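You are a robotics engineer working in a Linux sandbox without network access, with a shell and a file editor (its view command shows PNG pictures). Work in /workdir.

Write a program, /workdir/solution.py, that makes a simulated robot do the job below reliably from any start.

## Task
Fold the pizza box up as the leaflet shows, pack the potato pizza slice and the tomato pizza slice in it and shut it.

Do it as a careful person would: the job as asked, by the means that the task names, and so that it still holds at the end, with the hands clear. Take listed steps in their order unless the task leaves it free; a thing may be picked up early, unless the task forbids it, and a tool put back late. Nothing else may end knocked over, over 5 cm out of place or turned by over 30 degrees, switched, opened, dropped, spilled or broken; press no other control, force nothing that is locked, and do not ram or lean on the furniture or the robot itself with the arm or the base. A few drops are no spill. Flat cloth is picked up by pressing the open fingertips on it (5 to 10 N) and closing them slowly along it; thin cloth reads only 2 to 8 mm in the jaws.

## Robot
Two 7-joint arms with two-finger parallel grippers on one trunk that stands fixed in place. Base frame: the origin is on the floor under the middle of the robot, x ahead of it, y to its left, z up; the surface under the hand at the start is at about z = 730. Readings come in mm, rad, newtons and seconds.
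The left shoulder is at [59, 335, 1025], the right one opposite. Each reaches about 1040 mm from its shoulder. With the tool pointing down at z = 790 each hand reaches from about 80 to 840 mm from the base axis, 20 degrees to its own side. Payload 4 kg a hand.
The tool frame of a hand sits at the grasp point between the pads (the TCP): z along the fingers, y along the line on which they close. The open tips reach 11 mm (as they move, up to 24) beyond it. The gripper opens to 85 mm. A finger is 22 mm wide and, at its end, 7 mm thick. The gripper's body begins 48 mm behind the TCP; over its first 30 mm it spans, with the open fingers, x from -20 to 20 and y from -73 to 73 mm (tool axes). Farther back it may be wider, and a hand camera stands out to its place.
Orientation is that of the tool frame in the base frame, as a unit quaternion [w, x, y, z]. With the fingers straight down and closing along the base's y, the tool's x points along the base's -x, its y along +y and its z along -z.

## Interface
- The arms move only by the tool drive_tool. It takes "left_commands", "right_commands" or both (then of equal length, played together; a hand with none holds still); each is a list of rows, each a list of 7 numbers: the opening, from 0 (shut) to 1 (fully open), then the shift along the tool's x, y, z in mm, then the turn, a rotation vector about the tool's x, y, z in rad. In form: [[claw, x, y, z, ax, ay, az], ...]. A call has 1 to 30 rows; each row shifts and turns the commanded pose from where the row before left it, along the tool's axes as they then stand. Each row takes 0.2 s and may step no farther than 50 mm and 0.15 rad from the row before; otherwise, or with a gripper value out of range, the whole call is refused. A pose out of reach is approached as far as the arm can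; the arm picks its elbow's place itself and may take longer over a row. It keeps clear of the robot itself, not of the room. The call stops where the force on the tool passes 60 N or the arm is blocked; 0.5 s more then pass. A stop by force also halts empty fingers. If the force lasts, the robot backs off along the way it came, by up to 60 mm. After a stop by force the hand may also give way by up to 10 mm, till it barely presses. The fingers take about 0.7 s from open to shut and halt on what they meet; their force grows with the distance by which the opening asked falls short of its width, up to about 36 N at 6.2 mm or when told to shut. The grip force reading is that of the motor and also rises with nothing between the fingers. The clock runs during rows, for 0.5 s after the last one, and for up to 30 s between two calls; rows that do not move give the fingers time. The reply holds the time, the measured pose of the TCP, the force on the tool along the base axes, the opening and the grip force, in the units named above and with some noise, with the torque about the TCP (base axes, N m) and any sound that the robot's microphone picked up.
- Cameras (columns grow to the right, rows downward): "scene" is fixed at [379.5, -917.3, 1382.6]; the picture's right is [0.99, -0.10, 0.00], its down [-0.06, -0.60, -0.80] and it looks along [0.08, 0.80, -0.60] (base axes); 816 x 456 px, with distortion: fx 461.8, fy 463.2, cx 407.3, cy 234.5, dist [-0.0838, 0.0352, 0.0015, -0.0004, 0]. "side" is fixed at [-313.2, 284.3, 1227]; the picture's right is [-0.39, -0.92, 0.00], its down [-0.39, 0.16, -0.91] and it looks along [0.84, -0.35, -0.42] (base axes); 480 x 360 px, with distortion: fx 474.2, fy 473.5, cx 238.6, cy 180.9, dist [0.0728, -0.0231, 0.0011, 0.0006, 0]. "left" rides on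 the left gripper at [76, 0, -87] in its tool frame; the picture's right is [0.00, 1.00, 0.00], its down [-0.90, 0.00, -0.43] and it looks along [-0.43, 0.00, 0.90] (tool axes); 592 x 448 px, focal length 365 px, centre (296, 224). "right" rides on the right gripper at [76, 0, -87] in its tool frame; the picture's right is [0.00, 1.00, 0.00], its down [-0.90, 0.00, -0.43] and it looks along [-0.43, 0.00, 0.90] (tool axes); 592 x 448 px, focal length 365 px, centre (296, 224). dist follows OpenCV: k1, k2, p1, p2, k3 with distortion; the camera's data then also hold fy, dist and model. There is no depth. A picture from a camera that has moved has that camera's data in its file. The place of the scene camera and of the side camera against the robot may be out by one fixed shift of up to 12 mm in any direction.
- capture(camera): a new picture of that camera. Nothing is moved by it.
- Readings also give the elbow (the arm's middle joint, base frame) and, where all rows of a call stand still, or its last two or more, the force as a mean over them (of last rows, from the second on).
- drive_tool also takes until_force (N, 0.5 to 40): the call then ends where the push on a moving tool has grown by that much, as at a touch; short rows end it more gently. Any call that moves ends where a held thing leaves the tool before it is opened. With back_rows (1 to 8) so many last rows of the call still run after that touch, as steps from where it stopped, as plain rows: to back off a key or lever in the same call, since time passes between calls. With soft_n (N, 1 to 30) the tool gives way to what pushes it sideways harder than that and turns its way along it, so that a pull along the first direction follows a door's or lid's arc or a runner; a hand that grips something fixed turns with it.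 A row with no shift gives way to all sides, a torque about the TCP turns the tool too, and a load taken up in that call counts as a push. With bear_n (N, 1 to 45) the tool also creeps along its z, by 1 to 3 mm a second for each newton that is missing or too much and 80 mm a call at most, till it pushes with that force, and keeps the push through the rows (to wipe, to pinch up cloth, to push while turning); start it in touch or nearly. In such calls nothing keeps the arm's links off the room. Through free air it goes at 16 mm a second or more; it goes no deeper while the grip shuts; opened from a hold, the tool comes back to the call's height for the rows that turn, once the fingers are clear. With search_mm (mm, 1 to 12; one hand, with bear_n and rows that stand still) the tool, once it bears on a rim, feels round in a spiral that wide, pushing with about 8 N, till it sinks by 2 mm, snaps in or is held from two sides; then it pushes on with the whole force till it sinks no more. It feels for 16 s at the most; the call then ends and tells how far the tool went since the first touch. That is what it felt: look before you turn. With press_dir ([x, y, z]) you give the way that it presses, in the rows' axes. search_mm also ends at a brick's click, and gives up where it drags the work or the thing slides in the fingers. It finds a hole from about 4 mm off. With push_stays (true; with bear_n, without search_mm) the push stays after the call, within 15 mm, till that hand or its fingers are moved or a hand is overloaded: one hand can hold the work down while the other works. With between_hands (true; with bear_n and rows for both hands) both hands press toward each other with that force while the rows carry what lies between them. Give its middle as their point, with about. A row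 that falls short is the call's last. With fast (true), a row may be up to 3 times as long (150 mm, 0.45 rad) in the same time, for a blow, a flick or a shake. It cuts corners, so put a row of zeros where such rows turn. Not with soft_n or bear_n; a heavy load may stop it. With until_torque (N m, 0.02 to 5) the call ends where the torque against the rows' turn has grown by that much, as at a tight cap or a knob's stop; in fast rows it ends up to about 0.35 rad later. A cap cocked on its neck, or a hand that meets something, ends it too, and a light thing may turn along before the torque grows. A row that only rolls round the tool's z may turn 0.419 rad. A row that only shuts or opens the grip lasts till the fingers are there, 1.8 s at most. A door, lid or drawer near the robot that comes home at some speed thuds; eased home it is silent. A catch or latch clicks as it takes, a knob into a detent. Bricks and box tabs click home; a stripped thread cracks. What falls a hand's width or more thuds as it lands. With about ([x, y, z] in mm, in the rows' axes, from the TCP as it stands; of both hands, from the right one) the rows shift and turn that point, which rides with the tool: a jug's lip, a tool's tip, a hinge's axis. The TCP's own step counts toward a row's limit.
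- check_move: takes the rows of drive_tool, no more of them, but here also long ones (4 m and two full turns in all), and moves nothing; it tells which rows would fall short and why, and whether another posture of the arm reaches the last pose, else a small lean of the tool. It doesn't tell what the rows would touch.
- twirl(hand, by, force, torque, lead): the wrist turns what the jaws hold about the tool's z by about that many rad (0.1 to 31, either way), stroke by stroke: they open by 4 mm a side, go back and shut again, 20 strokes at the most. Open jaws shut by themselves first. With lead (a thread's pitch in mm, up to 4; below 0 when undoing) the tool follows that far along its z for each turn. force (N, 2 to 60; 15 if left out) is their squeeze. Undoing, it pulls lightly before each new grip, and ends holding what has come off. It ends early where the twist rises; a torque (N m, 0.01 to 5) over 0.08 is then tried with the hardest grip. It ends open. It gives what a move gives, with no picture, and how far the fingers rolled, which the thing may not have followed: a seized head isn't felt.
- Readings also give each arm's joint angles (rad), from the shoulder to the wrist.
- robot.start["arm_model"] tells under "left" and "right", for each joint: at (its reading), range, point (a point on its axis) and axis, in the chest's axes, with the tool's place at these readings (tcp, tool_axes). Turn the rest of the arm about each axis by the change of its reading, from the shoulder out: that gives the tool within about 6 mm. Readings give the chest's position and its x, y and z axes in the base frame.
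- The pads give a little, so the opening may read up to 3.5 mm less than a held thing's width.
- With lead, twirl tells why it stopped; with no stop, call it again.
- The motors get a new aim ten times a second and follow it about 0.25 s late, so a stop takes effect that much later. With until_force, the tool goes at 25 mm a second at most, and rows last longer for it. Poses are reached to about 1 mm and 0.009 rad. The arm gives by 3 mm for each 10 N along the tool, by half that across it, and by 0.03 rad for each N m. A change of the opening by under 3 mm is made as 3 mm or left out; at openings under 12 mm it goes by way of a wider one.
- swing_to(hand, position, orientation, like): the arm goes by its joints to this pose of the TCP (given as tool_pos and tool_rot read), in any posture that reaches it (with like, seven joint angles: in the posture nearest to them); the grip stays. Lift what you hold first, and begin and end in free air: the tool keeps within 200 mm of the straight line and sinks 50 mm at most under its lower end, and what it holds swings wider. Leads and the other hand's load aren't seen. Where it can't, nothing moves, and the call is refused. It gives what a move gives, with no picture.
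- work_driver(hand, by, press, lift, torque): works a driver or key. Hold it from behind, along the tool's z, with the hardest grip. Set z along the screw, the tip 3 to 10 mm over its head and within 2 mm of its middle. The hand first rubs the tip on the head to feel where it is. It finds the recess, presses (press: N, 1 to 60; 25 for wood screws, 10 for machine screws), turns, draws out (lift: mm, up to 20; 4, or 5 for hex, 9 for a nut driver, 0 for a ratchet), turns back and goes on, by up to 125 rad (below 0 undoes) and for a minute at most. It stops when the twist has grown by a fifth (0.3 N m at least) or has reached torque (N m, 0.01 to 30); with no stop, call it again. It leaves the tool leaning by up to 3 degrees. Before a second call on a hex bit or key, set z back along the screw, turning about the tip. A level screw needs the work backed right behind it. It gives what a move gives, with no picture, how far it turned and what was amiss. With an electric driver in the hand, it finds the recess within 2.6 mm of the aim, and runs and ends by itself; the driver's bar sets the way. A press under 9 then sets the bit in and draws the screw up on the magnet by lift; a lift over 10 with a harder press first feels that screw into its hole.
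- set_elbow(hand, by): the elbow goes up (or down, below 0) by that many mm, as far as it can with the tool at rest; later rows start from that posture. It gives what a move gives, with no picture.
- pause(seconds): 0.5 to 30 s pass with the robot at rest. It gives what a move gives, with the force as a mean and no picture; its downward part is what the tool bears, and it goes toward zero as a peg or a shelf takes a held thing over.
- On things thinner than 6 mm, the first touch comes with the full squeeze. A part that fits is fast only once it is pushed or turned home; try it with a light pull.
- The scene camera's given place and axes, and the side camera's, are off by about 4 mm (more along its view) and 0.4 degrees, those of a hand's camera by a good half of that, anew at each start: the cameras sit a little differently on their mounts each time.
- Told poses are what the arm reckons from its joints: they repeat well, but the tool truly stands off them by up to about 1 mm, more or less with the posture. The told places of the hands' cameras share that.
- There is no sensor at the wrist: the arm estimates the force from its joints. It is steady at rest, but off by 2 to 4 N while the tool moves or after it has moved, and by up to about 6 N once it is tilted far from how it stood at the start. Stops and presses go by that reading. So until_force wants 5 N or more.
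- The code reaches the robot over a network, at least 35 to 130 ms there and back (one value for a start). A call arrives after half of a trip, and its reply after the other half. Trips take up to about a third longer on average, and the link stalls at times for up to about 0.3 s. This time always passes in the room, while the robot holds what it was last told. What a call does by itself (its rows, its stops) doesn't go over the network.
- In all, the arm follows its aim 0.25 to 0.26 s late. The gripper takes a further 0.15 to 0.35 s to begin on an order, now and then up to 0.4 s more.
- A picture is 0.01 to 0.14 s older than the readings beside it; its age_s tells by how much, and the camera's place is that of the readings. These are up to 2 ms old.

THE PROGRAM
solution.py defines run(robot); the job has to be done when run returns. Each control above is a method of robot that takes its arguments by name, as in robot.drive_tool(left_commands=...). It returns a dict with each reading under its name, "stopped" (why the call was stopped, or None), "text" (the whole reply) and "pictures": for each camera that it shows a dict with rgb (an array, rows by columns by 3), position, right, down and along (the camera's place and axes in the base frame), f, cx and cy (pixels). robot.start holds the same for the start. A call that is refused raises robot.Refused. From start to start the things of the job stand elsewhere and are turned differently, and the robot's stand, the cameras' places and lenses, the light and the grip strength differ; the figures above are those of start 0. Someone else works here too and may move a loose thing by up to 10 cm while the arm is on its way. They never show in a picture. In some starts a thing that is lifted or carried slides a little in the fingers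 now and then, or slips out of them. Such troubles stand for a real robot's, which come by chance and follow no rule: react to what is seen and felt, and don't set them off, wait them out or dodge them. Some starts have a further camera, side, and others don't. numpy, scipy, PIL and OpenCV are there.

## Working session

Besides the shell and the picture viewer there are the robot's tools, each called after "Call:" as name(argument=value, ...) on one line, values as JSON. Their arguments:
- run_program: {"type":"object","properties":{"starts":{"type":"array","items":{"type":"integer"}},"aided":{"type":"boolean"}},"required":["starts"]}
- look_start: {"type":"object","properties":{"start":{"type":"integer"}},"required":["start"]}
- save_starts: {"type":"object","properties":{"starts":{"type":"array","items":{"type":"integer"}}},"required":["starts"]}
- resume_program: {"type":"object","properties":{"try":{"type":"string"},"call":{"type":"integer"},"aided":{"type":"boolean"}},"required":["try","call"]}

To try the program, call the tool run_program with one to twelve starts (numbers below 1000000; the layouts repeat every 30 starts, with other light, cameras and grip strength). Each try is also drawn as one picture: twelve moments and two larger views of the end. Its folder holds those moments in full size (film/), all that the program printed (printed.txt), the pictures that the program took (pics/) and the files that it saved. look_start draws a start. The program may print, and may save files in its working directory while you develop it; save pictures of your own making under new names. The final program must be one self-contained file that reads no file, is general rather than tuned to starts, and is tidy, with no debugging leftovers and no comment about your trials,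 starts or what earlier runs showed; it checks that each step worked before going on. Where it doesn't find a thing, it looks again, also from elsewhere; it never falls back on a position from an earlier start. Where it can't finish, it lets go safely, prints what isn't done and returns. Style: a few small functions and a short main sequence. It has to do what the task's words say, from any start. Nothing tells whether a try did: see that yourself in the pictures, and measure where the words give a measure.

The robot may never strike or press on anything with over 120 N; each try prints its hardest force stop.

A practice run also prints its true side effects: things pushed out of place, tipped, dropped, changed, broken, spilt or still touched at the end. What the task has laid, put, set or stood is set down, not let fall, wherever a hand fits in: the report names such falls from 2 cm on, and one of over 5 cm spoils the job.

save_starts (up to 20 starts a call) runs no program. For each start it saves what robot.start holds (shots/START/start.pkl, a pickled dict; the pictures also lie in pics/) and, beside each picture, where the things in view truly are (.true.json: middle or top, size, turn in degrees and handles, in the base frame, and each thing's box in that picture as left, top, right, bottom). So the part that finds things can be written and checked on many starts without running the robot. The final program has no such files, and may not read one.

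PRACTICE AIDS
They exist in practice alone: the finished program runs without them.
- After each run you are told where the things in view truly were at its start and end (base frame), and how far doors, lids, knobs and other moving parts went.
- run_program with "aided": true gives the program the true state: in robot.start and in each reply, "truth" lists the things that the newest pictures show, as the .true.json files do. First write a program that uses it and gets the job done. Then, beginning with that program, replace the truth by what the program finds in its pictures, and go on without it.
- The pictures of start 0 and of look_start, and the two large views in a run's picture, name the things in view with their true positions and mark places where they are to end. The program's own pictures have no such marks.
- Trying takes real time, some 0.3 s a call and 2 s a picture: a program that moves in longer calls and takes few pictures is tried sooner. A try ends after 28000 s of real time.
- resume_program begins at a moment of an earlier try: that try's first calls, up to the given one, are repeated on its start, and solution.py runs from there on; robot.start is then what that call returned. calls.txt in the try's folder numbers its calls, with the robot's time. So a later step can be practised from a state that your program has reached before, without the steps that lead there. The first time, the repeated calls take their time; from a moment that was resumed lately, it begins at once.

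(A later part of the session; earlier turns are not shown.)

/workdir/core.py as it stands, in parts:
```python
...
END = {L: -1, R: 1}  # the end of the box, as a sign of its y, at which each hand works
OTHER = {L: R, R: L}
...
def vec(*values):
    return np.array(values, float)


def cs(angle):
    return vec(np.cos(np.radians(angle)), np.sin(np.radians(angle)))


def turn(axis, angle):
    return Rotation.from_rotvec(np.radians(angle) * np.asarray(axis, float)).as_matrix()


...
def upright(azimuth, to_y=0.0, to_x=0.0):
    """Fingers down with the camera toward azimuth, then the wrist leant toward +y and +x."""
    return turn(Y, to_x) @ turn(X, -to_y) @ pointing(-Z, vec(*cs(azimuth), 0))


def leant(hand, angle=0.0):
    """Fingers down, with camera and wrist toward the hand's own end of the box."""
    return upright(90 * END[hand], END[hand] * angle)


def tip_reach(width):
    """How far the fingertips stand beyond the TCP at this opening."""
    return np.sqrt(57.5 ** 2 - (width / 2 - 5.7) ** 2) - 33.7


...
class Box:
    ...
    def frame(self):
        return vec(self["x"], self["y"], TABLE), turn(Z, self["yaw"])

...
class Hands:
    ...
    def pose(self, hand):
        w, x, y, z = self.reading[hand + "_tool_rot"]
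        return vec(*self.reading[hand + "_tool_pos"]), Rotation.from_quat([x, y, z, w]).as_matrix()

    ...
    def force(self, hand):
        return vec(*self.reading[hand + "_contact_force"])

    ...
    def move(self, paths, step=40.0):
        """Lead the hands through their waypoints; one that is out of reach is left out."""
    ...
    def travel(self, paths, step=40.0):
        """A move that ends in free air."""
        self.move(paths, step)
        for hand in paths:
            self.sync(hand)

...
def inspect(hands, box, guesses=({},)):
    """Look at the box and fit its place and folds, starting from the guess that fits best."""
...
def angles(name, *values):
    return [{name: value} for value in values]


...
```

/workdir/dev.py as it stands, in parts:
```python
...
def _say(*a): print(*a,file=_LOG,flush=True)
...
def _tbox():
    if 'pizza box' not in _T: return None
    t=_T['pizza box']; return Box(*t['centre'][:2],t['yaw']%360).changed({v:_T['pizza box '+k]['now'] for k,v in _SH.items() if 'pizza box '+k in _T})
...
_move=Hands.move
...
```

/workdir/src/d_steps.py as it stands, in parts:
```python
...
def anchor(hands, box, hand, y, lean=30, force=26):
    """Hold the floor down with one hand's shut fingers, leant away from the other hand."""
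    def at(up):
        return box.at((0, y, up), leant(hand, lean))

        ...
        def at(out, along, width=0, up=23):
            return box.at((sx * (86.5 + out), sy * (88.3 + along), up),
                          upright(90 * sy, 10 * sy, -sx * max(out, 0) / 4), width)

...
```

Call:
run_program(starts=[11,12,3,20], aided=true)

```text
start 11: the program ran to its end; ended at 164 s after 89 calls; force stops 0; side effects: none; picture: runs/044_start11/film.png
truly, at the start (base frame, mm): pizza box middle [505.0, 9.0, 731.0], turned 139.0 degrees; potato pizza slice middle [655.0, 275.0, 754.0], turned 163.0 degrees; pizza box inside top [504.0, 8.0, 733.0], turned 139.0 degrees; tomato pizza slice middle [570.0, 303.0, 754.0], turned 158.0 degrees; pizza box right back ear middle [345.0, -5.0, 731.0], turned to 0.0 degrees (shut 90.0, open 0.0); pizza box back wall middle [428.0, -79.0, 731.0], turned to -0.0 degrees (shut 90.0, open 0.0); pizza box right lid wing middle [276.0, -99.0, 731.0], turned to 0.0 degrees (shut 90.0, open 0.0); pizza box lid middle [355.0, -163.0, 731.0], turned to 0.0 degrees (shut 90.0, open 0.0); pizza box right side middle [421.0, 83.0, 731.0], turned to 0.0 degrees (shut 90.0, open 0.0); pizza box left back ear middle [513.0, -152.0, 731.0], turned to 0.0 degrees (shut 90.0, open 0.0); pizza box left lid wing middle [430.0, -232.0, 731.0], turned to 0.0 degrees (shut 90.0, open 0.0); small serving board middle [613.0, 289.0, 736.0], turned 161.0 degrees; pizza box left side middle [589.0, -64.0, 731.0], turned to -0.0 degrees (shut 90.0, open 0.0); pizza box lid flap middle [285.0, -244.0, 731.0], turned to 0.0 degrees (shut 90.0, open 0.0); pizza box right front ear middle [498.0, 171.0, 731.0], turned to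 -0.0 degrees (shut 90.0, open 0.0); pizza box front wall middle [582.0, 97.0, 731.0], turned to -0.0 degrees (shut 90.0, open 0.0)
truly, at the end (base frame, mm): pizza box middle [486.0, -41.0, 731.0], turned 166.0 degrees; potato pizza slice middle [655.0, 275.0, 754.0], turned 163.0 degrees; pizza box inside top [486.0, -43.0, 733.0], turned 166.0 degrees; tomato pizza slice middle [570.0, 303.0, 754.0], turned 158.0 degrees; pizza box front wall middle [514.0, 72.0, 732.0], turned to 0.2 degrees (shut 90.0, open 0.0); pizza box back wall middle [459.0, -155.0, 731.0], turned to 0.0 degrees (shut 90.0, open 0.0); pizza box wall top middle [520.0, 100.0, 732.0], turned to -0.0 degrees (shut 90.0, open 0.0); pizza box inner wall middle [527.0, 127.0, 732.0], turned to -0.0 degrees (shut 90.0, open 0.0); pizza box lid middle [432.0, -263.0, 731.0], turned to -0.0 degrees (shut 90.0, open 0.0); pizza box right front ear middle [405.0, 99.0, 732.0], turned to 0.0 degrees (shut 90.0, open 0.0); pizza box right back ear middle [350.0, -128.0, 732.0], turned to 0.3 degrees (shut 90.0, open 0.0); pizza box left front ear middle [622.0, 47.0, 732.0], turned to 0.0 degrees (shut 90.0, open 0.0); pizza box left back ear middle [567.0, -180.0, 732.0], turned to 0.2 degrees (shut 90.0, open 0.0); pizza box right lid wing middle [333.0, -242.0, 732.0], turned to 0.3 degrees (shut 90.0, open 0.0); pizza box left lid wing middle [530.0, -290.0, 732.0], turned to 0.7 degrees (shut 90.0, open 0.0); pizza box right side middle [378.0, -15.0, 732.0], turned to 0.8 degrees (shut 90.0, open 0.0)
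truly, parts that move: pizza box right back ear turns from 90 (shut) to 0 (open) degrees: 0 at the start, 0 to 0.3 on the way, 0.3 at the end; pizza box back wall turns from 90 (shut) to 0 (open) degrees: -0 at the start, -0 to 0.2 on the way, 0 at the end; pizza box right lid wing turns from 90 (shut) to 0 (open) degrees: 0 at the start, 0 to 0.3 on the way, 0.3 at the end; pizza box lid turns from 90 (shut) to 0 (open) degrees: 0 at the start, -0.2 to 0.1 on the way, -0 at the end; pizza box right side turns from 90 (shut) to 0 (open) degrees: 0 at the start, 0 to 0.8 on the way, 0.8 at the end; pizza box left back ear turns from 90 (shut) to 0 (open) degrees: 0 at the start, 0 to 0.2 on the way, 0.2 at the end; pizza box left lid wing turns from 90 (shut) to 0 (open) degrees: 0 at the start, 0 to 0.8 on the way, 0.7 at the end; pizza box left side turns from 90 (shut) to 0 (open) degrees: -0 at the start, -0 to 0.2 on the way, 0.2 at the end
Not done: a side is not up

start 12: the program ran to its end; ended at 502 s after 245 calls; force stops 0; side effects: none; picture: runs/044_start12/film.png
truly, at the start (base frame, mm): pizza box middle [425.0, -170.0, 731.0], turned 174.0 degrees; potato pizza slice middle [445.0, 90.0, 754.0], turned 99.0 degrees; pizza box inside top [425.0, -172.0, 733.0], turned 174.0 degrees; tomato pizza slice middle [433.0, 179.0, 754.0], turned 94.0 degrees; pizza box leaflet middle [696.0, -245.0, 863.0], turned -82.0 degrees; pizza box left back ear middle [525.0, -297.0, 731.0], turned to 0.0 degrees (shut 90.0, open 0.0); pizza box left side middle [536.0, -181.0, 731.0], turned to 0.0 degrees (shut 90.0, open 0.0); small serving board middle [439.0, 135.0, 736.0], turned 97.0 degrees; pizza box back wall middle [414.0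, -287.0, 731.0], turned to -0.0 degrees (shut 90.0, open 0.0); pizza box left lid wing middle [503.0, -411.0, 731.0], turned to 0.0 degrees (shut 90.0, open 0.0); pizza box left front ear middle [548.0, -65.0, 731.0], turned to -0.0 degrees (shut 90.0, open 0.0); pizza box inner wall middle [442.0, 2.0, 731.0], turned to 0.0 degrees (shut 90.0, open 0.0); pizza box lid middle [403.0, -398.0, 731.0], turned to 0.0 degrees (shut 90.0, open 0.0); pizza box front wall middle [437.0, -54.0, 731.0], turned to -0.0 degrees (shut 90.0, open 0.0); pizza box wall top middle [440.0, -26.0, 731.0], turned to -0.0 degrees (shut 90.0, open 0.0); pizza box right back ear middle [303.0, -275.0, 731.0], turned to 0.0 degrees (shut 90.0, open 0.0)
truly, at the end (base frame, mm): pizza box middle [389.0, -258.0, 731.0], turned 180.0 degrees; potato pizza slice middle [445.0, 90.0, 754.0], turned 99.0 degrees; pizza box inside top [389.0, -260.0, 733.0], turned 180.0 degrees; tomato pizza slice middle [433.0, 179.0, 754.0], turned 94.0 degrees; pizza box inner wall middle [390.0, -113.0, 768.0], turned to 83.7 degrees (shut 90.0, open 0.0); pizza box right front ear middle [323.0, -168.0, 765.0], turned to 86.4 degrees (shut 90.0, open 0.0); pizza box left front ear middle [456.0, -169.0, 764.0], turned to 86.6 degrees (shut 90.0, open 0.0); pizza box wall top middle [390.0, -114.0, 742.0], turned to 0.6 degrees (shut 90.0, open 0.0); pizza box front wall middle [390.0, -142.0, 737.0], turned to 11.6 degrees (shut 90.0, open 0.0); pizza box lid flap middle [387.0, -511.0, 899.0], turned to 57.3 degrees (shut 90.0, open 0.0); pizza box right side middle [294.0, -257.0, 755.0], turned to 71.4 degrees (shut 90.0, open 0.0); pizza box left side middle [483.0, -259.0, 755.0], turned to 71.5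 degrees (shut 90.0, open 0.0); pizza box right back ear middle [320.0, -347.0, 764.0], turned to 87.1 degrees (shut 90.0, open 0.0); pizza box left back ear middle [456.0, -348.0, 764.0], turned to 86.6 degrees (shut 90.0, open 0.0); pizza box left lid wing middle [472.0, -443.0, 834.0], turned to 81.9 degrees (shut 90.0, open 0.0); pizza box right lid wing middle [303.0, -442.0, 834.0], turned to 82.0 degrees (shut 90.0, open 0.0)
truly, parts that move: pizza box left back ear turns from 90 (shut) to 0 (open) degrees: 0 at the start, -12.6 to 161 on the way, 86.6 at the end; pizza box left side turns from 90 (shut) to 0 (open) degrees: 0 at the start, 0 to 140.8 on the way, 71.5 at the end; pizza box back wall turns from 90 (shut) to 0 (open) degrees: -0 at the start, -0.7 to 98.7 on the way, 30.4 at the end; pizza box left lid wing turns from 90 (shut) to 0 (open) degrees: 0 at the start, 0 to 143.6 on the way, 81.9 at the end; pizza box left front ear turns from 90 (shut) to 0 (open) degrees: -0 at the start, -12.7 to 160 on the way, 86.6 at the end; pizza box inner wall turns from 90 (shut) to 0 (open) degrees: 0 at the start, 0 to 154.8 on the way, 83.7 at the end; pizza box lid turns from 90 (shut) to 0 (open) degrees: 0 at the start, -0.2 to 42 on the way, 15 at the end; pizza box front wall turns from 90 (shut) to 0 (open) degrees: -0 at the start, -0.2 to 81.4 on the way, 11.6 at the end

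start 3: the program ran to its end; ended at 150 s after 93 calls; force stops 0; side effects: none; picture: runs/044_start3/film.png
truly, at the start (base frame, mm): pizza box middle [418.0, -243.0, 731.0], turned -167.0 degrees; potato pizza slice middle [481.0, 109.0, 754.0], turned 98.0 degrees; pizza box inside top [419.0, -244.0, 733.0], turned -167.0 degrees; tomato pizza slice middle [471.0, 198.0, 754.0], turned 93.0 degrees; pizza box left side middle [527.0, -218.0, 731.0], turned to 0.0 degrees (shut 90.0, open 0.0); pizza box left back ear middle [553.0, -331.0, 731.0], turned to 0.0 degrees (shut 90.0, open 0.0); pizza box back wall middle [444.0, -356.0, 731.0], turned to -0.0 degrees (shut 90.0, open 0.0); pizza box left front ear middle [501.0, -103.0, 731.0], turned to -0.0 degrees (shut 90.0, open 0.0); pizza box front wall middle [393.0, -129.0, 731.0], turned to -0.0 degrees (shut 90.0, open 0.0); pizza box right side middle [310.0, -267.0, 731.0], turned to 0.0 degrees (shut 90.0, open 0.0); pizza box wall top middle [387.0, -101.0, 731.0], turned to -0.0 degrees (shut 90.0, open 0.0); small serving board middle [476.0, 154.0, 736.0], turned 96.0 degrees; pizza box right back ear middle [335.0, -380.0, 731.0], turned to 0.0 degrees (shut 90.0, open 0.0); pizza box inner wall middle [380.0, -74.0, 731.0], turned to 0.0 degrees (shut 90.0, open 0.0); pizza box left lid wing middle [568.0, -446.0, 731.0], turned to 0.0 degrees (shut 90.0, open 0.0); pizza box lid middle [469.0, -465.0, 731.0], turned to 0.0 degrees (shut 90.0, open 0.0)
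truly, at the end (base frame, mm): pizza box middle [441.0, -250.0, 731.0], turned -175.0 degrees; potato pizza slice middle [481.0, 109.0, 754.0], turned 98.0 degrees; pizza box inside top [441.0, -252.0, 733.0], turned -175.0 degrees; tomato pizza slice middle [471.0, 198.0, 754.0], turned 93.0 degrees; pizza box front wall middle [430.0, -134.0, 732.0], turned to 0.2 degrees (shut 90.0, open 0.0); pizza box back wall middle [451.0, -367.0, 732.0], turned to 0.0 degrees (shut 90.0, open 0.0); pizza box wall top middle [428.0, -106.0, 732.0], turned to -0.0 degrees (shut 90.0, open 0.0); pizza box inner wall middle [425.0, -78.0, 732.0], turned to -0.0 degrees (shut 90.0, open 0.0); pizza box lid middle [461.0, -478.0, 732.0], turned to -0.0 degrees (shut 90.0, open 0.0); pizza box right front ear middle [319.0, -143.0, 732.0], turned to 0.0 degrees (shut 90.0, open 0.0); pizza box right back ear middle [340.0, -376.0, 732.0], turned to 0.2 degrees (shut 90.0, open 0.0); pizza box left back ear middle [562.0, -356.0, 732.0], turned to 0.1 degrees (shut 90.0, open 0.0); pizza box left front ear middle [541.0, -124.0, 732.0], turned to 0.0 degrees (shut 90.0, open 0.0); pizza box right lid wing middle [360.0, -490.0, 732.0], turned to 0.2 degrees (shut 90.0, open 0.0); pizza box left lid wing middle [562.0, -472.0, 732.0], turned to 0.2 degrees (shut 90.0, open 0.0); pizza box right side middle [330.0, -260.0, 732.0], turned to 0.1 degrees (shut 90.0, open 0.0)
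truly, parts that move: pizza box left side turns from 90 (shut) to 0 (open) degrees: 0 at the start, 0 to 0.1 on the way, 0.1 at the end; pizza box left back ear turns from 90 (shut) to 0 (open) degrees: 0 at the start, 0 to 0.1 on the way, 0.1 at the end; pizza box back wall turns from 90 (shut) to 0 (open) degrees: -0 at the start, -0 to 0.2 on the way, 0 at the end; pizza box left front ear turns from 90 (shut) to 0 (open) degrees: -0 at the start, -0 to -0 on the way, 0 at the end; pizza box front wall turns from 90 (shut) to 0 (open) degrees: -0 at the start, -0 to 0.2 on the way, 0.2 at the end; pizza box right side turns from 90 (shut) to 0 (open) degrees: 0 at the start, 0 to 0.1 on the way, 0.1 at the end; pizza box wall top turns from 90 (shut) to 0 (open) degrees: -0 at the start, -0 to -0 on the way, -0 at the end; pizza box right back ear turns from 90 (shut) to 0 (open) degrees: 0 at the start, 0 to 0.2 on the way, 0.2 at the end
Not done: a side is not up

start 20: the program ran to its end; ended at 139 s after 75 calls; force stops 0; side effects: none; picture: runs/044_start20/film.png
truly, at the start (base frame, mm): pizza box middle [463.0, -88.0, 731.0], turned -167.0 degrees; potato pizza slice middle [658.0, 297.0, 754.0], turned -146.0 degrees; pizza box inside top [463.0, -90.0, 733.0], turned -167.0 degrees; tomato pizza slice middle [582.0, 248.0, 754.0], turned -151.0 degrees; small serving board middle [620.0, 272.0, 736.0], turned -148.0 degrees; pizza box right side middle [354.0, -113.0, 731.0], turned to 0.0 degrees (shut 90.0, open 0.0); pizza box back wall middle [489.0, -202.0, 731.0], turned to -0.0 degrees (shut 90.0, open 0.0); pizza box right back ear middle [380.0, -226.0, 731.0], turned to 0.0 degrees (shut 90.0, open 0.0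); pizza box left side middle [572.0, -64.0, 731.0], turned to 0.0 degrees (shut 90.0, open 0.0); pizza box front wall middle [437.0, 26.0, 731.0], turned to -0.0 degrees (shut 90.0, open 0.0); pizza box inner wall middle [425.0, 80.0, 731.0], turned to 0.0 degrees (shut 90.0, open 0.0); pizza box left front ear middle [546.0, 51.0, 731.0], turned to -0.0 degrees (shut 90.0, open 0.0); pizza box left back ear middle [598.0, -177.0, 731.0], turned to 0.0 degrees (shut 90.0, open 0.0); pizza box right front ear middle [328.0, 2.0, 731.0], turned to -0.0 degrees (shut 90.0, open 0.0); pizza box wall top middle [431.0, 53.0, 731.0], turned to -0.0 degrees (shut 90.0, open 0.0); pizza box lid middle [514.0, -311.0, 731.0], turned to 0.0 degrees (shut 90.0, open 0.0)
truly, at the end (base frame, mm): pizza box middle [478.0, -85.0, 731.0], turned -171.0 degrees; potato pizza slice middle [658.0, 297.0, 754.0], turned -146.0 degrees; pizza box inside top [478.0, -87.0, 733.0], turned -171.0 degrees; tomato pizza slice middle [582.0, 248.0, 754.0], turned -151.0 degrees; pizza box front wall middle [459.0, 30.0, 732.0], turned to 0.2 degrees (shut 90.0, open 0.0); pizza box back wall middle [496.0, -200.0, 732.0], turned to 0.0 degrees (shut 90.0, open 0.0); pizza box wall top middle [455.0, 58.0, 732.0], turned to -0.0 degrees (shut 90.0, open 0.0); pizza box inner wall middle [450.0, 86.0, 732.0], turned to -0.0 degrees (shut 90.0, open 0.0); pizza box lid middle [513.0, -310.0, 732.0], turned to -0.0 degrees (shut 90.0, open 0.0); pizza box right front ear middle [349.0, 14.0, 732.0], turned to 0.0 degrees (shut 90.0, open 0.0); pizza box right back ear middle [386.0, -217.0, 732.0], turned to 0.3 degrees (shut 90.0, open 0.0); pizza box left back ear middle [606.0, -182.0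, 732.0], turned to 0.2 degrees (shut 90.0, open 0.0); pizza box left front ear middle [569.0, 49.0, 732.0], turned to 0.1 degrees (shut 90.0, open 0.0); pizza box right lid wing middle [414.0, -330.0, 732.0], turned to -0.0 degrees (shut 90.0, open 0.0); pizza box left lid wing middle [614.0, -298.0, 732.0], turned to -0.0 degrees (shut 90.0, open 0.0); pizza box right side middle [367.0, -103.0, 732.0], turned to 0.1 degrees (shut 90.0, open 0.0)
truly, parts that move: pizza box right side turns from 90 (shut) to 0 (open) degrees: 0 at the start, 0 to 0.1 on the way, 0.1 at the end; pizza box back wall turns from 90 (shut) to 0 (open) degrees: -0 at the start, -0 to 0.2 on the way, 0 at the end; pizza box right back ear turns from 90 (shut) to 0 (open) degrees: 0 at the start, 0 to 0.3 on the way, 0.3 at the end; pizza box left side turns from 90 (shut) to 0 (open) degrees: 0 at the start, 0 to 0.1 on the way, 0.1 at the end; pizza box front wall turns from 90 (shut) to 0 (open) degrees: -0 at the start, -0 to 0.2 on the way, 0.2 at the end; pizza box inner wall turns from 90 (shut) to 0 (open) degrees: 0 at the start, 0 to 0 on the way, -0 at the end; pizza box left front ear turns from 90 (shut) to 0 (open) degrees: -0 at the start, -0 to 0.1 on the way, 0.1 at the end; pizza box left back ear turns from 90 (shut) to 0 (open) degrees: 0 at the start, 0 to 0.2 on the way, 0.2 at the end
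Not done: a side is not up
```

```bash
cd /workdir; for s in 11 3 20; do echo "--- $s"; ./lg 044_start$s 170 | grep -E 'pry|lift_wall|anchor:9|==|push_' | tail -16; done; echo; ./lg 044_start12 170 | sed -n '/calibrate call/,$p' | grep -v go_to_vie | head -120
```

```text
--- 11
[112] push_over:8 L(121,-25,101) | -5,1,-1
== inspect call 63 pic 22 real 278 at 479,-38,168 sup 157 err 0,2,0 ::
[119] anchor:9 R(1,25,9) e(1,0,13) F(3,5,31) | 0,2,0
[125] pry:5 L(139,-25,0) e(7,0,1) F(14,1,7) | -2,2,0
[128] pry:12 L(118,-24,34) | -4,1,-1
[129] lift_wall:3 L(155,-24,22) | -4,1,-1
[134] push_over:5 L(56,-25,19) | -4,1,-1
[136] push_over:8 L(120,-25,100) | -4,1,-1
== inspect call 75 pic 24 real 341 at 484,-38,167 sup 153 err 0,2,-0 ::
[142] anchor:9 R(-0,25,9) e(0,0,15) F(3,5,34) | 0,2,-0
[147] pry:5 L(139,-25,0) e(7,-0,1) F(13,1,7) | -2,2,-0
[150] pry:12 L(118,-25,35) | -4,1,-1
[151] lift_wall:3 L(154,-24,22) | -4,1,-1
[155] push_over:5 L(57,-25,20) | -4,1,-1
[157] push_over:8 L(121,-25,101) | -4,1,-1
== inspect call 87 pic 26 real 395 at 487,-39,166 sup 154 err 0,2,-0 ::
--- 3
[97] push_over:8 L(123,-26,100) | 0,1,0
== inspect call 67 pic 24 real 239 at 435,-250,187 sup 180 err 1,1,0 ::
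[105] anchor:9 R(0,25,9) e(0,0,13) F(4,3,30) | 1,1,0
[110] pry:5 L(140,-24,1) e(8,1,2) F(12,-2,5) | -1,1,0
[112] pry:12 L(117,-24,35) | -3,1,-1
[114] lift_wall:3 L(154,-25,22) | -3,1,-1
[118] push_over:5 L(57,-25,20) | -3,1,-1
[120] push_over:8 L(121,-25,101) | -3,1,-1
== inspect call 79 pic 26 real 298 at 437,-249,186 sup 182 err 1,1,-0 ::
[127] anchor:9 R(1,25,9) e(1,0,12) F(5,2,32) | 1,1,-0
[132] pry:5 L(140,-24,1) e(8,1,2) F(13,-2,9) | -1,1,-0
[134] pry:12 L(117,-25,34) | -4,1,-1
[136] lift_wall:3 L(154,-25,21) | -4,1,-1
[140] push_over:5 L(56,-24,20) | -4,1,-1
[142] push_over:8 L(120,-25,101) | -4,1,-1
== inspect call 91 pic 28 real 359 at 441,-250,185 sup 174 err -0,0,-0 ::
--- 20
[87] push_over:8 L(120,-24,100) | -6,0,-1
== inspect call 49 pic 18 real 207 at 470,-86,191 sup 178 err -0,1,-0 ::
[95] anchor:9 R(0,26,9) e(0,1,14) F(6,6,29) | -0,1,-0
[99] pry:5 L(139,-25,0) e(8,0,1) F(11,-1,4) | -2,0,-0
[102] pry:12 L(117,-25,34) | -4,1,-1
[103] lift_wall:3 L(154,-25,22) | -4,1,-1
[107] push_over:5 L(56,-25,20) | -4,1,-1
[109] push_over:8 L(120,-25,99) | -4,1,-1
== inspect call 61 pic 20 real 265 at 473,-85,190 sup 177 err -0,1,-0 ::
[117] anchor:9 R(-0,25,9) e(-0,1,15) F(8,4,31) | -1,1,-0
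[122] pry:5 L(139,-25,0) e(7,-0,1) F(10,-2,6) | -3,0,-0
[124] pry:12 L(117,-25,34) | -5,0,-1
[126] lift_wall:3 L(154,-26,22) | -5,0,-1
[130] push_over:5 L(57,-25,18) | -5,0,-1
[132] push_over:8 L(120,-24,100) | -5,0,-1
== inspect call 73 pic 22 real 324 at 477,-84,189 sup 155 err -1,1,-0 :: s+=48/0

== calibrate call 39 pic 18 real 124 at 434,-215,179 sup 457 err -0,1,0 ::
[55] anchor:5 R(-1,26,12) | -0,1,0
[56] anchor:6 R(-0,26,9) e(-0,1,9) F(1,5,21) | -0,1,0
[57] anchor:9 R(-0,26,9) e(-0,1,14) F(2,4,36) | -0,1,0
[60] raise_sid:4 L(153,-24,4) | -0,1,0
[62] pry:5 L(142,-25,-0) e(10,0,1) F(15,-4,7) | -0,1,0
[64] pry:12 L(119,-26,34) | -2,1,-1 s+=3
[66] lift_wall:3 L(156,-25,22) | -2,1,-1
[70] push_over:5 L(58,-25,18) | -2,1,-1
[73] push_over:8 L(121,-25,99) | -2,1,-1
== inspect call 51 pic 20 real 182 at 436,-215,178 sup 179 err 1,1,-0 :: s+=4/4
[78] anchor:5 R(1,25,13) | 1,1,-0
[79] anchor:6 R(-0,25,9) e(-0,-0,9) F(2,3,26) | 1,1,-0
[80] anchor:9 R(-0,25,9) e(-0,-0,12) F(2,3,31) | 1,1,-0
[82] raise_sid:4 L(154,-25,4) | 1,1,-0
[84] pry:5 L(140,-25,-0) e(9,0,1) F(14,-3,4) | -1,1,-0
[87] pry:12 L(123,-25,33) e(5,-0,-1) F(9,-1,-0) | -3,1,-1 s+=48
[88] lift_wall:3 L(154,-25,23) | -3,1,-1 s+=20
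[92] push_over:5 L(62,-25,21) e(6,0,2) F(12,-3,11) | -3,1,-1 s+=142 e+-=-16 e++=-16
[94] push_over:8 L(120,-26,100) | -3,1,-1 s+=73 e+-=-2 e++=-2
== inspect call 63 pic 22 real 237 at 438,-215,178 sup 165 err 0,1,-1 :: s+=74/73
[99] anchor:5 L(-0,-25,14) | 0,1,-1
[100] anchor:6 L(-1,-25,9) e(-1,-0,9) F(2,-6,15) | 0,2,-1
[101] anchor:9 L(-1,-25,9) e(-1,0,18) F(6,-10,29) | 0,2,-1
[104] raise_sid:4 R(-152,24,2) e(1,-1,-2) F(-1,-0,2) | -1,1,-1
[106] pry:5 R(-140,28,2) e(-8,3,3) F(-15,3,-1) | 0,3,-1
[108] pry:12 R(-117,26,35) | 2,4,-2 s-=14
[109] lift_wall:3 R(-153,26,22) | 1,4,-2
[114] push_over:5 R(-63,24,24) e(-6,-1,5) F(-7,1,8) | 1,4,-2 s-=141 e--=-13 e-+=-13
[116] push_over:8 R(-120,25,100) | 1,4,-2 s-=73 e--=-0 e-+=-1
== inspect call 75 pic 24 real 300 at 437,-217,176 sup 147 err -0,1,-0 :: s+=74/73 s-=74/73
[122] anchor:5 L(-1,-30,14) | -0,1,-0
[124] anchor:6 L(-0,-29,8) e(-0,1,8) F(3,-3,12) | -0,1,-0
[125] anchor:9 L(-1,-28,8) e(-1,1,17) F(7,-8,27) | -0,1,-0
[126] fold_ears:9 R(127,126,23) | -0,1,-0
[132] fold_ears:10 R(80,60,23) w16.5 | -1,2,1 s+=88 e++=162
[135] fold_ears:13 R(79,98,80) w60.5 | -1,2,1 s+=68 e++=87
[137] fold_ears:9 R(-127,125,23) | -1,2,1
[143] fold_ears:10 R(-81,61,23) w16.8 | -1,2,1 s-=90 e-+=161
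[145] fold_ears:13 R(-80,99,80) w60.0 | -1,3,1 s-=67 e-+=87
== inspect call 87 pic 26 real 376 at 438,-218,177 sup 156 err 0,1,0 :: s+=68/68 e++=86/87 s-=68/67 e-+=86/87
[150] anchor:5 R(0,29,14) | 0,1,0
[151] anchor:6 R(0,29,8) e(0,-1,8) F(4,1,24) | 0,1,0
[152] anchor:9 R(0,29,8) e(0,-1,9) F(4,1,24) | 0,1,0
[154] fold_ears:9 L(127,-126,24) | 0,1,0
[160] fold_ears:10 L(80,-60,22) w16.5 | 0,1,0 s+=90 e+-=161
[162] fold_ears:13 L(79,-98,79) w60.0 | 0,1,0 s+=69 e+-=87
[164] fold_ears:9 L(-127,-126,24) | 0,1,0
[170] fold_ears:10 L(-79,-60,23) w16.8 | 0,1,0 s-=89 e--=160
[173] fold_ears:13 L(-80,-98,80) w60.0 | 0,1,0 s-=69 e--=87
== inspect call 99 pic 28 real 451 at 438,-218,177 sup 163 err 0,1,0 :: s+=70/69 e++=86/87 e+-=86/87 s-=70/69 e-+=86/87 e--=86/87
[179] crease_in:6 L(-0,-240,171) | 0,1,0
[181] crease_in:8 R(0,-154,14) | 0,1,0
[183] crease_in:9 R(1,-154,10) e(1,0,12) F(4,7,29) | 0,1,0
[184] crease_in:10 L(1,-211,3) | 0,-0,0
[187] pry:5 L(-0,-201,-0) e(-0,-9,1) F(3,-15,7) | 0,-0,0
[189] pry:12 L(0,-179,32) | 0,-0,0
[191] lift_wall:3 L(1,-214,22) | 0,-0,0
[192] crease_in:13 R(0,-114,97) | -0,2,0
[194] anchor:5 R(-1,34,13) | -0,2,0
[195] anchor:6 R(-1,35,8) e(-0,-0,8) F(1,0,20) | -0,2,0
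[196] anchor:9 R(-1,35,8) e(-0,-0,11) F(1,1,26) | -0,2,0
[200] push_over:5 L(-1,-119,15) | -0,2,0
[202] push_over:8 L(-1,-182,100) | -0,2,0
== inspect call 115 pic 30 real 528 at 437,-220,177 sup 160 err 0,0,0 :: inner=8/0 s+=70/69 e++=86/87 e+-=86/87 s-=70/69 e-+=86/87 e--=86/87
[208] crease_in:6 L(0,-240,170) | 0,0,0
[211] crease_in:8 R(2,-155,16) | 0,0,0
[212] crease_in:9 R(1,-154,10) e(1,0,11) F(2,6,26) | 0,0,0 e+-=89
[214] crease_in:10 L(0,-210,3) | 0,0,0
[216] pry:5 L(-1,-201,-0) e(-1,-9,1) F(1,-15,6) | 0,0,0
[219] pry:12 L(-1,-187,33) e(-1,-8,1) F(1,-13,4) | 0,0,0 top=4 inner=40
[220] lift_wall:3 L(-1,-214,23) | 0,0,0 top=-1 inner=16
[221] crease_in:13 R(-0,-113,98) | 0,1,0 e+-=87
[223] anchor:5 R(0,34,13) | 0,1,0
[224] anchor:6 R(-0,35,9) e(-0,0,9) F(3,2,21) | 0,1,0
[225] anchor:9 R(-0,35,8) e(-0,0,10) F(3,2,26) | 0,1,0
[229] push_over:5 L(-0,-120,16) | -1,2,0 top=10 inner=148
[231] push_over:8 L(0,-183,100) | -1,2,0 top=1 inner=76
== inspect call 131 pic 32 real 631 at 438,-222,177 sup 141 err -0,0,0 :: inner=79/76 s+=70/69 e++=86/87 e+-=86/87 s-=70/69 e-+=86/87 e--=86/87
[244] raise_fro:5 L(0,-162,51) w60.5 | -0,0,0
[246] anchor:5 R(2,33,14) | -0,0,0
[247] anchor:6 R(1,34,8) e(1,-1,8) F(4,-0,24) | -0,0,0
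[248] anchor:9 R(1,34,8) e(1,-1,9) F(4,-0,24) | -0,0,0
[249] raise_fro:9 L(0,-135,26) w60.5 | -0,0,0
[250] raise_fro:10 L(-1,-125,25) e(-1,-3,-0) F(2,-6,3) w61.5 | -0,0,0
[253] raise_fro:11 L(-1,-113,55) w65.5 | -0,0,0 front=29 inner=86
[256] raise_fro:13 L(-0,-86,60) w42.5 | -0,0,0 front=80 inner=75
[258] roll_inne:10 L(-0,-82,58) w41.2 | -0,0,0 e--=91 e+-=91
[259] roll_inne:11 R(-0,37,11) | -0,21,0 e--=87 e+-=87 front=58 inner=88
[261] roll_inne:12 R(1,96,67) w85.2 | -1,30,0 front=50
[263] roll_inne:13 R(-1,96,33) w66.5 | -1,30,0
[267] roll_inne:15 L(-1,-87,25) w11.5 | -0,35,0 s-=73 s+=74 front=14 top=6 inner=147
[269] seat_tabs:8 L(0,-82,15) w19.5 | 0,45,0 front=0 top=11 inner=155
[275] seat_tabs:9 L(-1,-87,11) e(-1,1,2) F(1,1,6) | -0,54,0 top=4 inner=148
[278] seat_tabs:11 R(-51,-87,69) | -0,54,0
[280] seat_tabs:12 L(-1,-88,12) e(-1,0,3) F(2,-1,6) w9.5 | -2,59,0 inner=144
[283] seat_tabs:15 R(-50,-87,54) | -2,59,0
[284] seat_tabs:15 R(-49,-87,48) | -2,59,0
[285] seat_tabs:15 R(-50,-87,44) | -2,59,0
[286] seat_tabs:15 R(-50,-87,40) | -2,59,0
[288] seat_tabs:15 R(-50,-87,36) | -2,59,0
[289] seat_tabs:18 L(-1,-87,11) e(-1,1,2) F(2,-2,6) w40.0 | -0,73,-1 inner=148
[292] seat_tabs:19 R(-20,61,150) | -0,73,-1 inner=146
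[294] seat_tabs:20 L(-0,-87,101) w39.5 | 0,79,0 front=12 top=2 inner=89
[305] survey:5 L(1,-110,304) e(1,1,-2) F(2,-1,2) | 0,79,0
[306] survey:5 R(1,130,306) | 0,79,0
[334] survey:14 L(-9,-393,326) R(-40,126,326) | 0,79,0
[338] survey:14 L(-9,-393,326) R(-40,127,326) | 0,79,0
[342] survey:14 L(-9,-392,327) R(-40,126,326) | 0,79,0
[345] survey:14 L(-10,-393,325) R(-40,125,326) | 0,79,0
== survey call 177 pic 42 real 918 at 433,-300,177 sup 395 err 0,1,0 :: front=90/12 top=80/2 inner=100/89 s+=74/73 e++=86/87 e+-=86/87 s-=74/73 e-+=86/86 e--=86/87
== inspect call 177 pic 42 real 918 at 433,-300,177 sup 395 err 0,1,0 :: front=90/12 top=80/2 inner=100/89 s+=74/73 e++=86/87 e+-=86/87 s-=74/73 e-+=86/86 e--=86/87
[352] slide:9 L(-1,-26,10) R(-44,202,8) | 0,1,0
[354] slide:10 L(-1,-25,6) e(-1,0,7) F(2,-4,11) R(-45,201,3) e(0,1,8) F(5,1,18) | 0,1,0
[356] slide:12 L(53,-69,7) e(-4,3,7) F(-2,2,10) R(-6,153,3) e(-6,3,8) F(-3,7,17) | 38,-34,2
[358] slide:13 L(58,-72,94) R(-1,149,91) | 41,-37,2
== inspect call 184 pic 44 real 958 at 395,-261,179 sup 117 err 1,0,-0 :: front=91/14 top=80/1 inner=100/88 s+=73/73 e++=86/87 e+-=86/86 s-=73/73 e-+=86/86 e--=86/87
[362] slide:9 L(1,-26,10) R(-45,200,6) | 1,0,-0
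[363] slide:10 L(1,-24,6) e(1,1,7) F(3,-4,11) R(-45,200,3) e(0,-0,8) F(4,-2,19) | 1,0,-0
[364] slide:12 L(10,-33,6) e(-4,3,7) F(-3,-1,11) R(-40,193,3) e(-7,4,8) F(-3,8,15) | 6,-5,1
```

```bash
cd /workdir; grep -h 'calibrate call' runs/044_start*/log.txt | cut -c1-60; cat > x2.py <<'E'
def trial(hands,box,sx,mode,pre=8.3):
    hand = L if sx > 0 else R
    nm='pizza box '+('right side' if sx>0 else 'left side')
    axes=leant(hand); outward=sx*X; along=axes[:,0]; hinge=vec(sx*86.5,25*END[hand],0)
    sg=np.cross(Z,along)@outward
    def f(out,up,corner=0,roll=0,yaw=0):
        A=turn(Z,yaw*sg)@turn(np.cross(Z,along),roll)@axes
        return box.at(hinge+out*outward+up*Z+corner*11*along,A,0,(-6.5*outward+corner*11*along)@axes)
    def st(tag,corner=0):
        p,A=hands.pose(hand); c,B=box.frame(); t=B.T@(p+A@(tip_reach(0)*Z+(-6.5*outward+corner*11*along)@axes)-c); F=B.T@hands.force(hand); a=_T[nm]['now']
        o=B.T@(_tbox().frame()[0]-c)
        _say(f"X {hand} {mode} {tag}: u{sx*t[0]-86.5:.1f} z{t[2]:.1f} F{sx*F[0]:.0f},{F[2]:.0f} a{a:.1f} edge u{50*np.cos(np.radians(a))+sx*o[0]:.1f} h{50*np.sin(np.radians(a)):.1f}")
        return a
    hands.travel({hand:[f(60,60),f(60,4)]})
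    if mode=='plain':
        _move(hands,{hand:[f(58,-1.5)]*3+[f(50-pre,-1.5)]},4.5); st('load')
        for an in (6,10,14,18,22,26,30):
            _move(hands,{hand:[f(*((50-pre)*cs(an)+(0,1)))]},2.5)
            if st(an)<2 and an>6: break
    else:
        _move(hands,{hand:[f(58,-1.5,-1,0,8)]*3+[f(50-pre,-1.5,-1,0,8)]},4.5); st('load',-1); st('B',1)
        _move(hands,{hand:[f(50-pre-.2,3,-1,2,8),f(50-pre-.6,7.5,-1,15,8)]},4); st('roll',-1); st('B',1)
        _move(hands,{hand:[f(50-pre-.6,7.5,-1,15,0),f(50-pre-.6,1.8,1,15,-8)]},4); st('yaw',1)
        for an in (14,20,26,32):
            _move(hands,{hand:[f(*((50-pre)*cs(an)+(0,-4.7)),1,15,-8)]},2.5)
            if st(an,1)<2: break
    hands.travel({hand:[f(50,28),f(64,22)]},15); return st('rest')
def resume(hands,box,free):
    for sx in (1,-1):
        hand = L if sx > 0 else R
        anchor(hands, box, OTHER[hand], -25 * END[hand], 35, 32)
        hands.travel({hand:[box.at((sx*150,25*END[hand],110),leant(hand))]})
        for mode in (('plain','roll','roll') if sx>0 else ('roll','roll')):
            if trial(hands,box,sx,mode)>4: break
        hands.travel({hand:[box.at((sx*160,25*END[hand],110),leant(hand))]})
        box=inspect(hands,box,angles(('side',sx),20,10,0))
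E
./build x2.py
```

```text
== calibrate call 39 pic 18 real 158 at 472,-38,170 sup 356 
== calibrate call 39 pic 18 real 124 at 434,-215,179 sup 457
== calibrate call 25 pic 14 real 93 at 463,-88,193 sup 464 e
== calibrate call 46 pic 20 real 141 at 431,-250,188 sup 445
939 core.py
```

Call:
resume_program(try="044_start11", call=39, aided=true)

```text
start 11: the program ran to its end; ended at 137 s after 47 calls; force stops 0; side effects: none; picture: runs/045_start11/film.png
truly, at the start (base frame, mm): pizza box middle [505.0, 9.0, 731.0], turned 139.0 degrees; potato pizza slice middle [655.0, 275.0, 754.0], turned 163.0 degrees; pizza box inside top [504.0, 8.0, 733.0], turned 139.0 degrees; tomato pizza slice middle [570.0, 303.0, 754.0], turned 158.0 degrees; pizza box right back ear middle [345.0, -5.0, 731.0], turned to 0.0 degrees (shut 90.0, open 0.0); pizza box back wall middle [428.0, -79.0, 731.0], turned to -0.0 degrees (shut 90.0, open 0.0); pizza box right lid wing middle [276.0, -99.0, 731.0], turned to 0.0 degrees (shut 90.0, open 0.0); pizza box lid middle [355.0, -163.0, 731.0], turned to 0.0 degrees (shut 90.0, open 0.0); pizza box right side middle [421.0, 83.0, 731.0], turned to 0.0 degrees (shut 90.0, open 0.0); pizza box left back ear middle [513.0, -152.0, 731.0], turned to 0.0 degrees (shut 90.0, open 0.0); pizza box left lid wing middle [430.0, -232.0, 731.0], turned to 0.0 degrees (shut 90.0, open 0.0); small serving board middle [613.0, 289.0, 736.0], turned 161.0 degrees; pizza box left side middle [589.0, -64.0, 731.0], turned to -0.0 degrees (shut 90.0, open 0.0); pizza box lid flap middle [285.0, -244.0, 731.0], turned to 0.0 degrees (shut 90.0, open 0.0); pizza box right front ear middle [498.0, 171.0, 731.0],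 turned to -0.0 degrees (shut 90.0, open 0.0); pizza box front wall middle [582.0, 97.0, 731.0], turned to -0.0 degrees (shut 90.0, open 0.0)
truly, at the end (base frame, mm): pizza box middle [474.0, -41.0, 732.0], turned 169.0 degrees; potato pizza slice middle [655.0, 275.0, 754.0], turned 163.0 degrees; pizza box inside top [473.0, -43.0, 733.0], turned 169.0 degrees; tomato pizza slice middle [570.0, 303.0, 754.0], turned 158.0 degrees; pizza box front wall middle [495.0, 74.0, 732.0], turned to 0.1 degrees (shut 90.0, open 0.0); pizza box back wall middle [452.0, -156.0, 732.0], turned to -0.0 degrees (shut 90.0, open 0.0); pizza box wall top middle [501.0, 102.0, 732.0], turned to -0.0 degrees (shut 90.0, open 0.0); pizza box inner wall middle [506.0, 129.0, 732.0], turned to -0.0 degrees (shut 90.0, open 0.0); pizza box lid middle [431.0, -265.0, 731.0], turned to 0.0 degrees (shut 90.0, open 0.0); pizza box right front ear middle [386.0, 95.0, 732.0], turned to 0.0 degrees (shut 90.0, open 0.0); pizza box left front ear middle [605.0, 54.0, 732.0], turned to 0.1 degrees (shut 90.0, open 0.0); pizza box right back ear middle [343.0, -134.0, 732.0], turned to 0.2 degrees (shut 90.0, open 0.0); pizza box left back ear middle [562.0, -176.0, 732.0], turned to 0.1 degrees (shut 90.0, open 0.0); pizza box right lid wing middle [331.0, -250.0, 732.0], turned to 0.3 degrees (shut 90.0, open 0.0); pizza box left lid wing middle [531.0, -287.0, 732.0], turned to 0.7 degrees (shut 90.0, open 0.0); pizza box right side middle [364.0, -20.0, 732.0], turned to 0.1 degrees (shut 90.0, open 0.0)
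truly, parts that move: pizza box right back ear turns from 90 (shut) to 0 (open) degrees: 0 at the start, 0 to 0.2 on the way, 0.2 at the end; pizza box back wall turns from 90 (shut) to 0 (open) degrees: -0 at the start, -0 to 0.2 on the way, -0 at the end; pizza box right lid wing turns from 90 (shut) to 0 (open) degrees: 0 at the start, 0 to 0.3 on the way, 0.3 at the end; pizza box lid turns from 90 (shut) to 0 (open) degrees: 0 at the start, -0.2 to 0.1 on the way, 0 at the end; pizza box right side turns from 90 (shut) to 0 (open) degrees: 0 at the start, 0 to 8.4 on the way, 0.1 at the end; pizza box left back ear turns from 90 (shut) to 0 (open) degrees: 0 at the start, 0 to 0.1 on the way, 0.1 at the end; pizza box left lid wing turns from 90 (shut) to 0 (open) degrees: 0 at the start, 0 to 0.8 on the way, 0.7 at the end; pizza box left side turns from 90 (shut) to 0 (open) degrees: -0 at the start, -0 to 0.8 on the way, 0 at the end
```

```bash
cd /workdir; ./lg 045 | grep -E '^X|==|Err|line'
```

```text
X left plain load: u48.8 z0.2 F14,10 a0.2 edge u50.5 h0.2
X left plain 6: u47.1 z2.8 F10,-0 a3.0 edge u48.4 h2.6
X left plain 10: u46.5 z5.1 F9,-2 a5.6 edge u48.3 h4.9
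X left plain 14: u46.1 z7.4 F9,-2 a8.4 edge u48.0 h7.3
X left plain 18: u39.9 z13.0 F2,0 a0.1 edge u48.5 h0.1
X left plain rest: u64.4 z21.2 F1,0 a0.1 edge u48.5 h0.1
X left roll load: u46.3 z0.2 F10,8 a0.0 edge u48.5 h0.0
X left roll B: u49.4 z0.2 F10,8 a0.0 edge u48.5 h0.0
X left roll roll: u43.7 z6.7 F5,0 a0.1 edge u48.5 h0.1
X left roll B: u46.8 z1.1 F5,0 a0.1 edge u48.5 h0.1
X left roll yaw: u45.6 z0.9 F8,3 a0.0 edge u48.5 h0.0
X left roll 14: u40.8 z4.7 F2,1 a0.1 edge u48.5 h0.1
X left roll rest: u64.1 z21.9 F-0,0 a0.1 edge u48.5 h0.1
X left roll load: u46.3 z0.2 F9,6 a0.0 edge u48.5 h0.0
X left roll B: u49.4 z0.2 F9,6 a0.0 edge u48.5 h0.0
X left roll roll: u43.4 z6.5 F3,-1 a0.1 edge u47.5 h0.1
X left roll B: u46.4 z0.8 F3,-1 a0.1 edge u47.5 h0.1
X left roll yaw: u45.3 z1.1 F7,0 a0.0 edge u47.5 h0.0
X left roll 14: u40.3 z5.0 F1,-0 a0.1 edge u47.5 h0.1
X left roll rest: u64.6 z22.1 F-0,1 a0.1 edge u47.5 h0.1
== inspect call 27 pic 2 real 246 at 474,-38,169 sup 154 err 1,2,1 ::
X right roll load: u48.4 z0.3 F9,2 a0.1 edge u50.6 h0.1
X right roll B: u51.3 z0.3 F9,2 a0.1 edge u50.6 h0.1
X right roll roll: u45.6 z7.4 F7,-1 a0.8 edge u50.6 h0.7
X right roll B: u48.6 z1.8 F7,-1 a0.8 edge u50.6 h0.7
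X right roll yaw: u42.2 z3.1 F2,1 a0.0 edge u50.6 h0.0
X right roll 14: u40.4 z4.5 F1,-1 a0.0 edge u50.6 h0.0
X right roll rest: u65.0 z21.7 F1,-1 a0.0 edge u50.6 h0.0
X right roll load: u48.0 z0.5 F9,-1 a0.1 edge u50.6 h0.1
X right roll B: u51.0 z0.5 F9,-1 a0.1 edge u50.6 h0.1
X right roll roll: u41.6 z8.7 F4,2 a-0.0 edge u50.6 h-0.0
X right roll B: u44.7 z3.1 F4,2 a-0.0 edge u50.6 h-0.0
X right roll yaw: u41.7 z3.2 F1,1 a0.0 edge u50.6 h0.0
X right roll 14: u40.2 z5.3 F0,-2 a0.0 edge u50.6 h0.0
X right roll rest: u64.0 z22.5 F-0,-1 a0.0 edge u50.6 h0.0
== inspect call 47 pic 4 real 329 at 475,-39,169 sup 133 err 0,2,0 ::
```

```bash
cd /workdir; cat > x2.py <<'E'
def trial(hands,box,sx,pre,top=30,lean=0):
    hand = L if sx > 0 else R
    nm='pizza box '+('right side' if sx>0 else 'left side')
    axes=upright(180 if sx>0 else 0); outward=sx*X; hinge=vec(sx*86.5,25*END[hand],0)
    def f(out,up,an=0):
        return box.at(hinge+out*outward+up*Z,turn(Y,-sx*lean*an)@axes,0,(-11*outward)@axes)
    def st(tag):
        p,A=hands.pose(hand); c,B=box.frame(); t=B.T@(p+A@(tip_reach(0)*Z+(-11*outward)@axes)-c); F=B.T@hands.force(hand); a=_T[nm]['now']
        o=B.T@(_tbox().frame()[0]-c); P=cs(a)@[sx*F[0],F[2]]; Tn=cs(a-90)@[sx*F[0],F[2]]
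        _say(f"X {hand} pre{pre} {tag}: u{sx*t[0]-86.5:.1f} z{t[2]:.1f} F{sx*F[0]:.1f},{F[2]:.1f} P{P:.1f} T{Tn:.1f} a{a:.1f} edge u{50*np.cos(np.radians(a))+sx*o[0]:.1f} h{50*np.sin(np.radians(a)):.1f}")
        return a
    hands.travel({hand:[f(60,60),f(60,4)]}); st('free')
    _move(hands,{hand:[f(58,-1.5)]*3+[f(50-pre,-1.5)]},4.5); st('load')
    for an in range(6,top+1,4):
        _move(hands,{hand:[f(*((50-pre)*cs(an)+(0,1)),an)]},2.5)
        if st(an)<2 and an>6: break
    hands.travel({hand:[f(50,28),f(64,22)]},15); return st('rest')
def resume(hands,box,free):
    for sx in (1,-1):
        hand = L if sx > 0 else R
        anchor(hands, box, OTHER[hand], -25 * END[hand], 35, 32)
        p,A,w=hands.aim[OTHER[hand]]; hands.move({OTHER[hand]:[(p+box.frame()[1]@X*sx*3.5,A,w)]})
        hands.travel({hand:[box.at((sx*150,25*END[hand],130),upright(a)) for a in ((180,) if sx>0 else (180,270,0))]})
        for pre in (11,14,9):
            if trial(hands,box,sx,pre,46)>4: break
        hands.travel({hand:[box.at((sx*160,25*END[hand],110),upright(180 if sx>0 else 0))]})
        box=inspect(hands,box,angles(('side',sx),20,10,0))
E
./build x2.py
```

```text
939 core.py
```

Call:
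resume_program(try="044_start11", call=39, aided=true)

```text
start 11: the program ran to its end; ended at 143 s after 48 calls; force stops 0; side effects: none; picture: runs/046_start11/film.png
truly, at the start (base frame, mm): pizza box middle [505.0, 9.0, 731.0], turned 139.0 degrees; potato pizza slice middle [655.0, 275.0, 754.0], turned 163.0 degrees; pizza box inside top [504.0, 8.0, 733.0], turned 139.0 degrees; tomato pizza slice middle [570.0, 303.0, 754.0], turned 158.0 degrees; pizza box right back ear middle [345.0, -5.0, 731.0], turned to 0.0 degrees (shut 90.0, open 0.0); pizza box back wall middle [428.0, -79.0, 731.0], turned to -0.0 degrees (shut 90.0, open 0.0); pizza box right lid wing middle [276.0, -99.0, 731.0], turned to 0.0 degrees (shut 90.0, open 0.0); pizza box lid middle [355.0, -163.0, 731.0], turned to 0.0 degrees (shut 90.0, open 0.0); pizza box right side middle [421.0, 83.0, 731.0], turned to 0.0 degrees (shut 90.0, open 0.0); pizza box left back ear middle [513.0, -152.0, 731.0], turned to 0.0 degrees (shut 90.0, open 0.0); pizza box left lid wing middle [430.0, -232.0, 731.0], turned to 0.0 degrees (shut 90.0, open 0.0); small serving board middle [613.0, 289.0, 736.0], turned 161.0 degrees; pizza box left side middle [589.0, -64.0, 731.0], turned to -0.0 degrees (shut 90.0, open 0.0); pizza box lid flap middle [285.0, -244.0, 731.0], turned to 0.0 degrees (shut 90.0, open 0.0); pizza box right front ear middle [498.0, 171.0, 731.0], turned to -0.0 degrees (shut 90.0, open 0.0); pizza box front wall middle [582.0, 97.0, 731.0], turned to -0.0 degrees (shut 90.0, open 0.0)
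truly, at the end (base frame, mm): pizza box middle [473.0, -42.0, 731.0], turned 167.0 degrees; potato pizza slice middle [655.0, 275.0, 754.0], turned 163.0 degrees; pizza box inside top [473.0, -44.0, 733.0], turned 167.0 degrees; tomato pizza slice middle [570.0, 303.0, 754.0], turned 158.0 degrees; pizza box front wall middle [498.0, 72.0, 732.0], turned to 0.2 degrees (shut 90.0, open 0.0); pizza box back wall middle [448.0, -156.0, 732.0], turned to 0.0 degrees (shut 90.0, open 0.0); pizza box wall top middle [505.0, 99.0, 732.0], turned to -0.0 degrees (shut 90.0, open 0.0); pizza box inner wall middle [511.0, 127.0, 732.0], turned to -0.0 degrees (shut 90.0, open 0.0); pizza box left back ear middle [556.0, -180.0, 739.0], turned to 0.1 degrees (shut 90.0, open 0.0); pizza box right front ear middle [390.0, 96.0, 736.0], turned to 0.0 degrees (shut 90.0, open 0.0); pizza box left front ear middle [606.0, 48.0, 739.0], turned to 0.0 degrees (shut 90.0, open 0.0); pizza box lid middle [424.0, -265.0, 732.0], turned to -0.0 degrees (shut 90.0, open 0.0); pizza box right back ear middle [339.0, -132.0, 736.0], turned to 0.2 degrees (shut 90.0, open 0.0); pizza box left lid wing middle [522.0, -290.0, 732.0], turned to 0.7 degrees (shut 90.0, open 0.0); pizza box right lid wing middle [324.0, -246.0, 732.0], turned to 0.3 degrees (shut 90.0, open 0.0); pizza box left side middle [581.0, -66.0, 739.0], turned to 16.3 degrees (shut 90.0, open 0.0)
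truly, parts that move: pizza box right back ear turns from 90 (shut) to 0 (open) degrees: 0 at the start, 0 to 0.2 on the way, 0.2 at the end; pizza box back wall turns from 90 (shut) to 0 (open) degrees: -0 at the start, -0 to 0.2 on the way, 0 at the end; pizza box right lid wing turns from 90 (shut) to 0 (open) degrees: 0 at the start, 0 to 0.3 on the way, 0.3 at the end; pizza box lid turns from 90 (shut) to 0 (open) degrees: 0 at the start, -0.2 to 0 on the way, -0 at the end; pizza box right side turns from 90 (shut) to 0 (open) degrees: 0 at the start, 0 to 32.2 on the way, 10.4 at the end; pizza box left back ear turns from 90 (shut) to 0 (open) degrees: 0 at the start, 0 to 0.1 on the way, 0.1 at the end; pizza box left lid wing turns from 90 (shut) to 0 (open) degrees: 0 at the start, 0 to 0.8 on the way, 0.7 at the end; pizza box left side turns from 90 (shut) to 0 (open) degrees: -0 at the start, -0 to 41.2 on the way, 16.3 at the end
```

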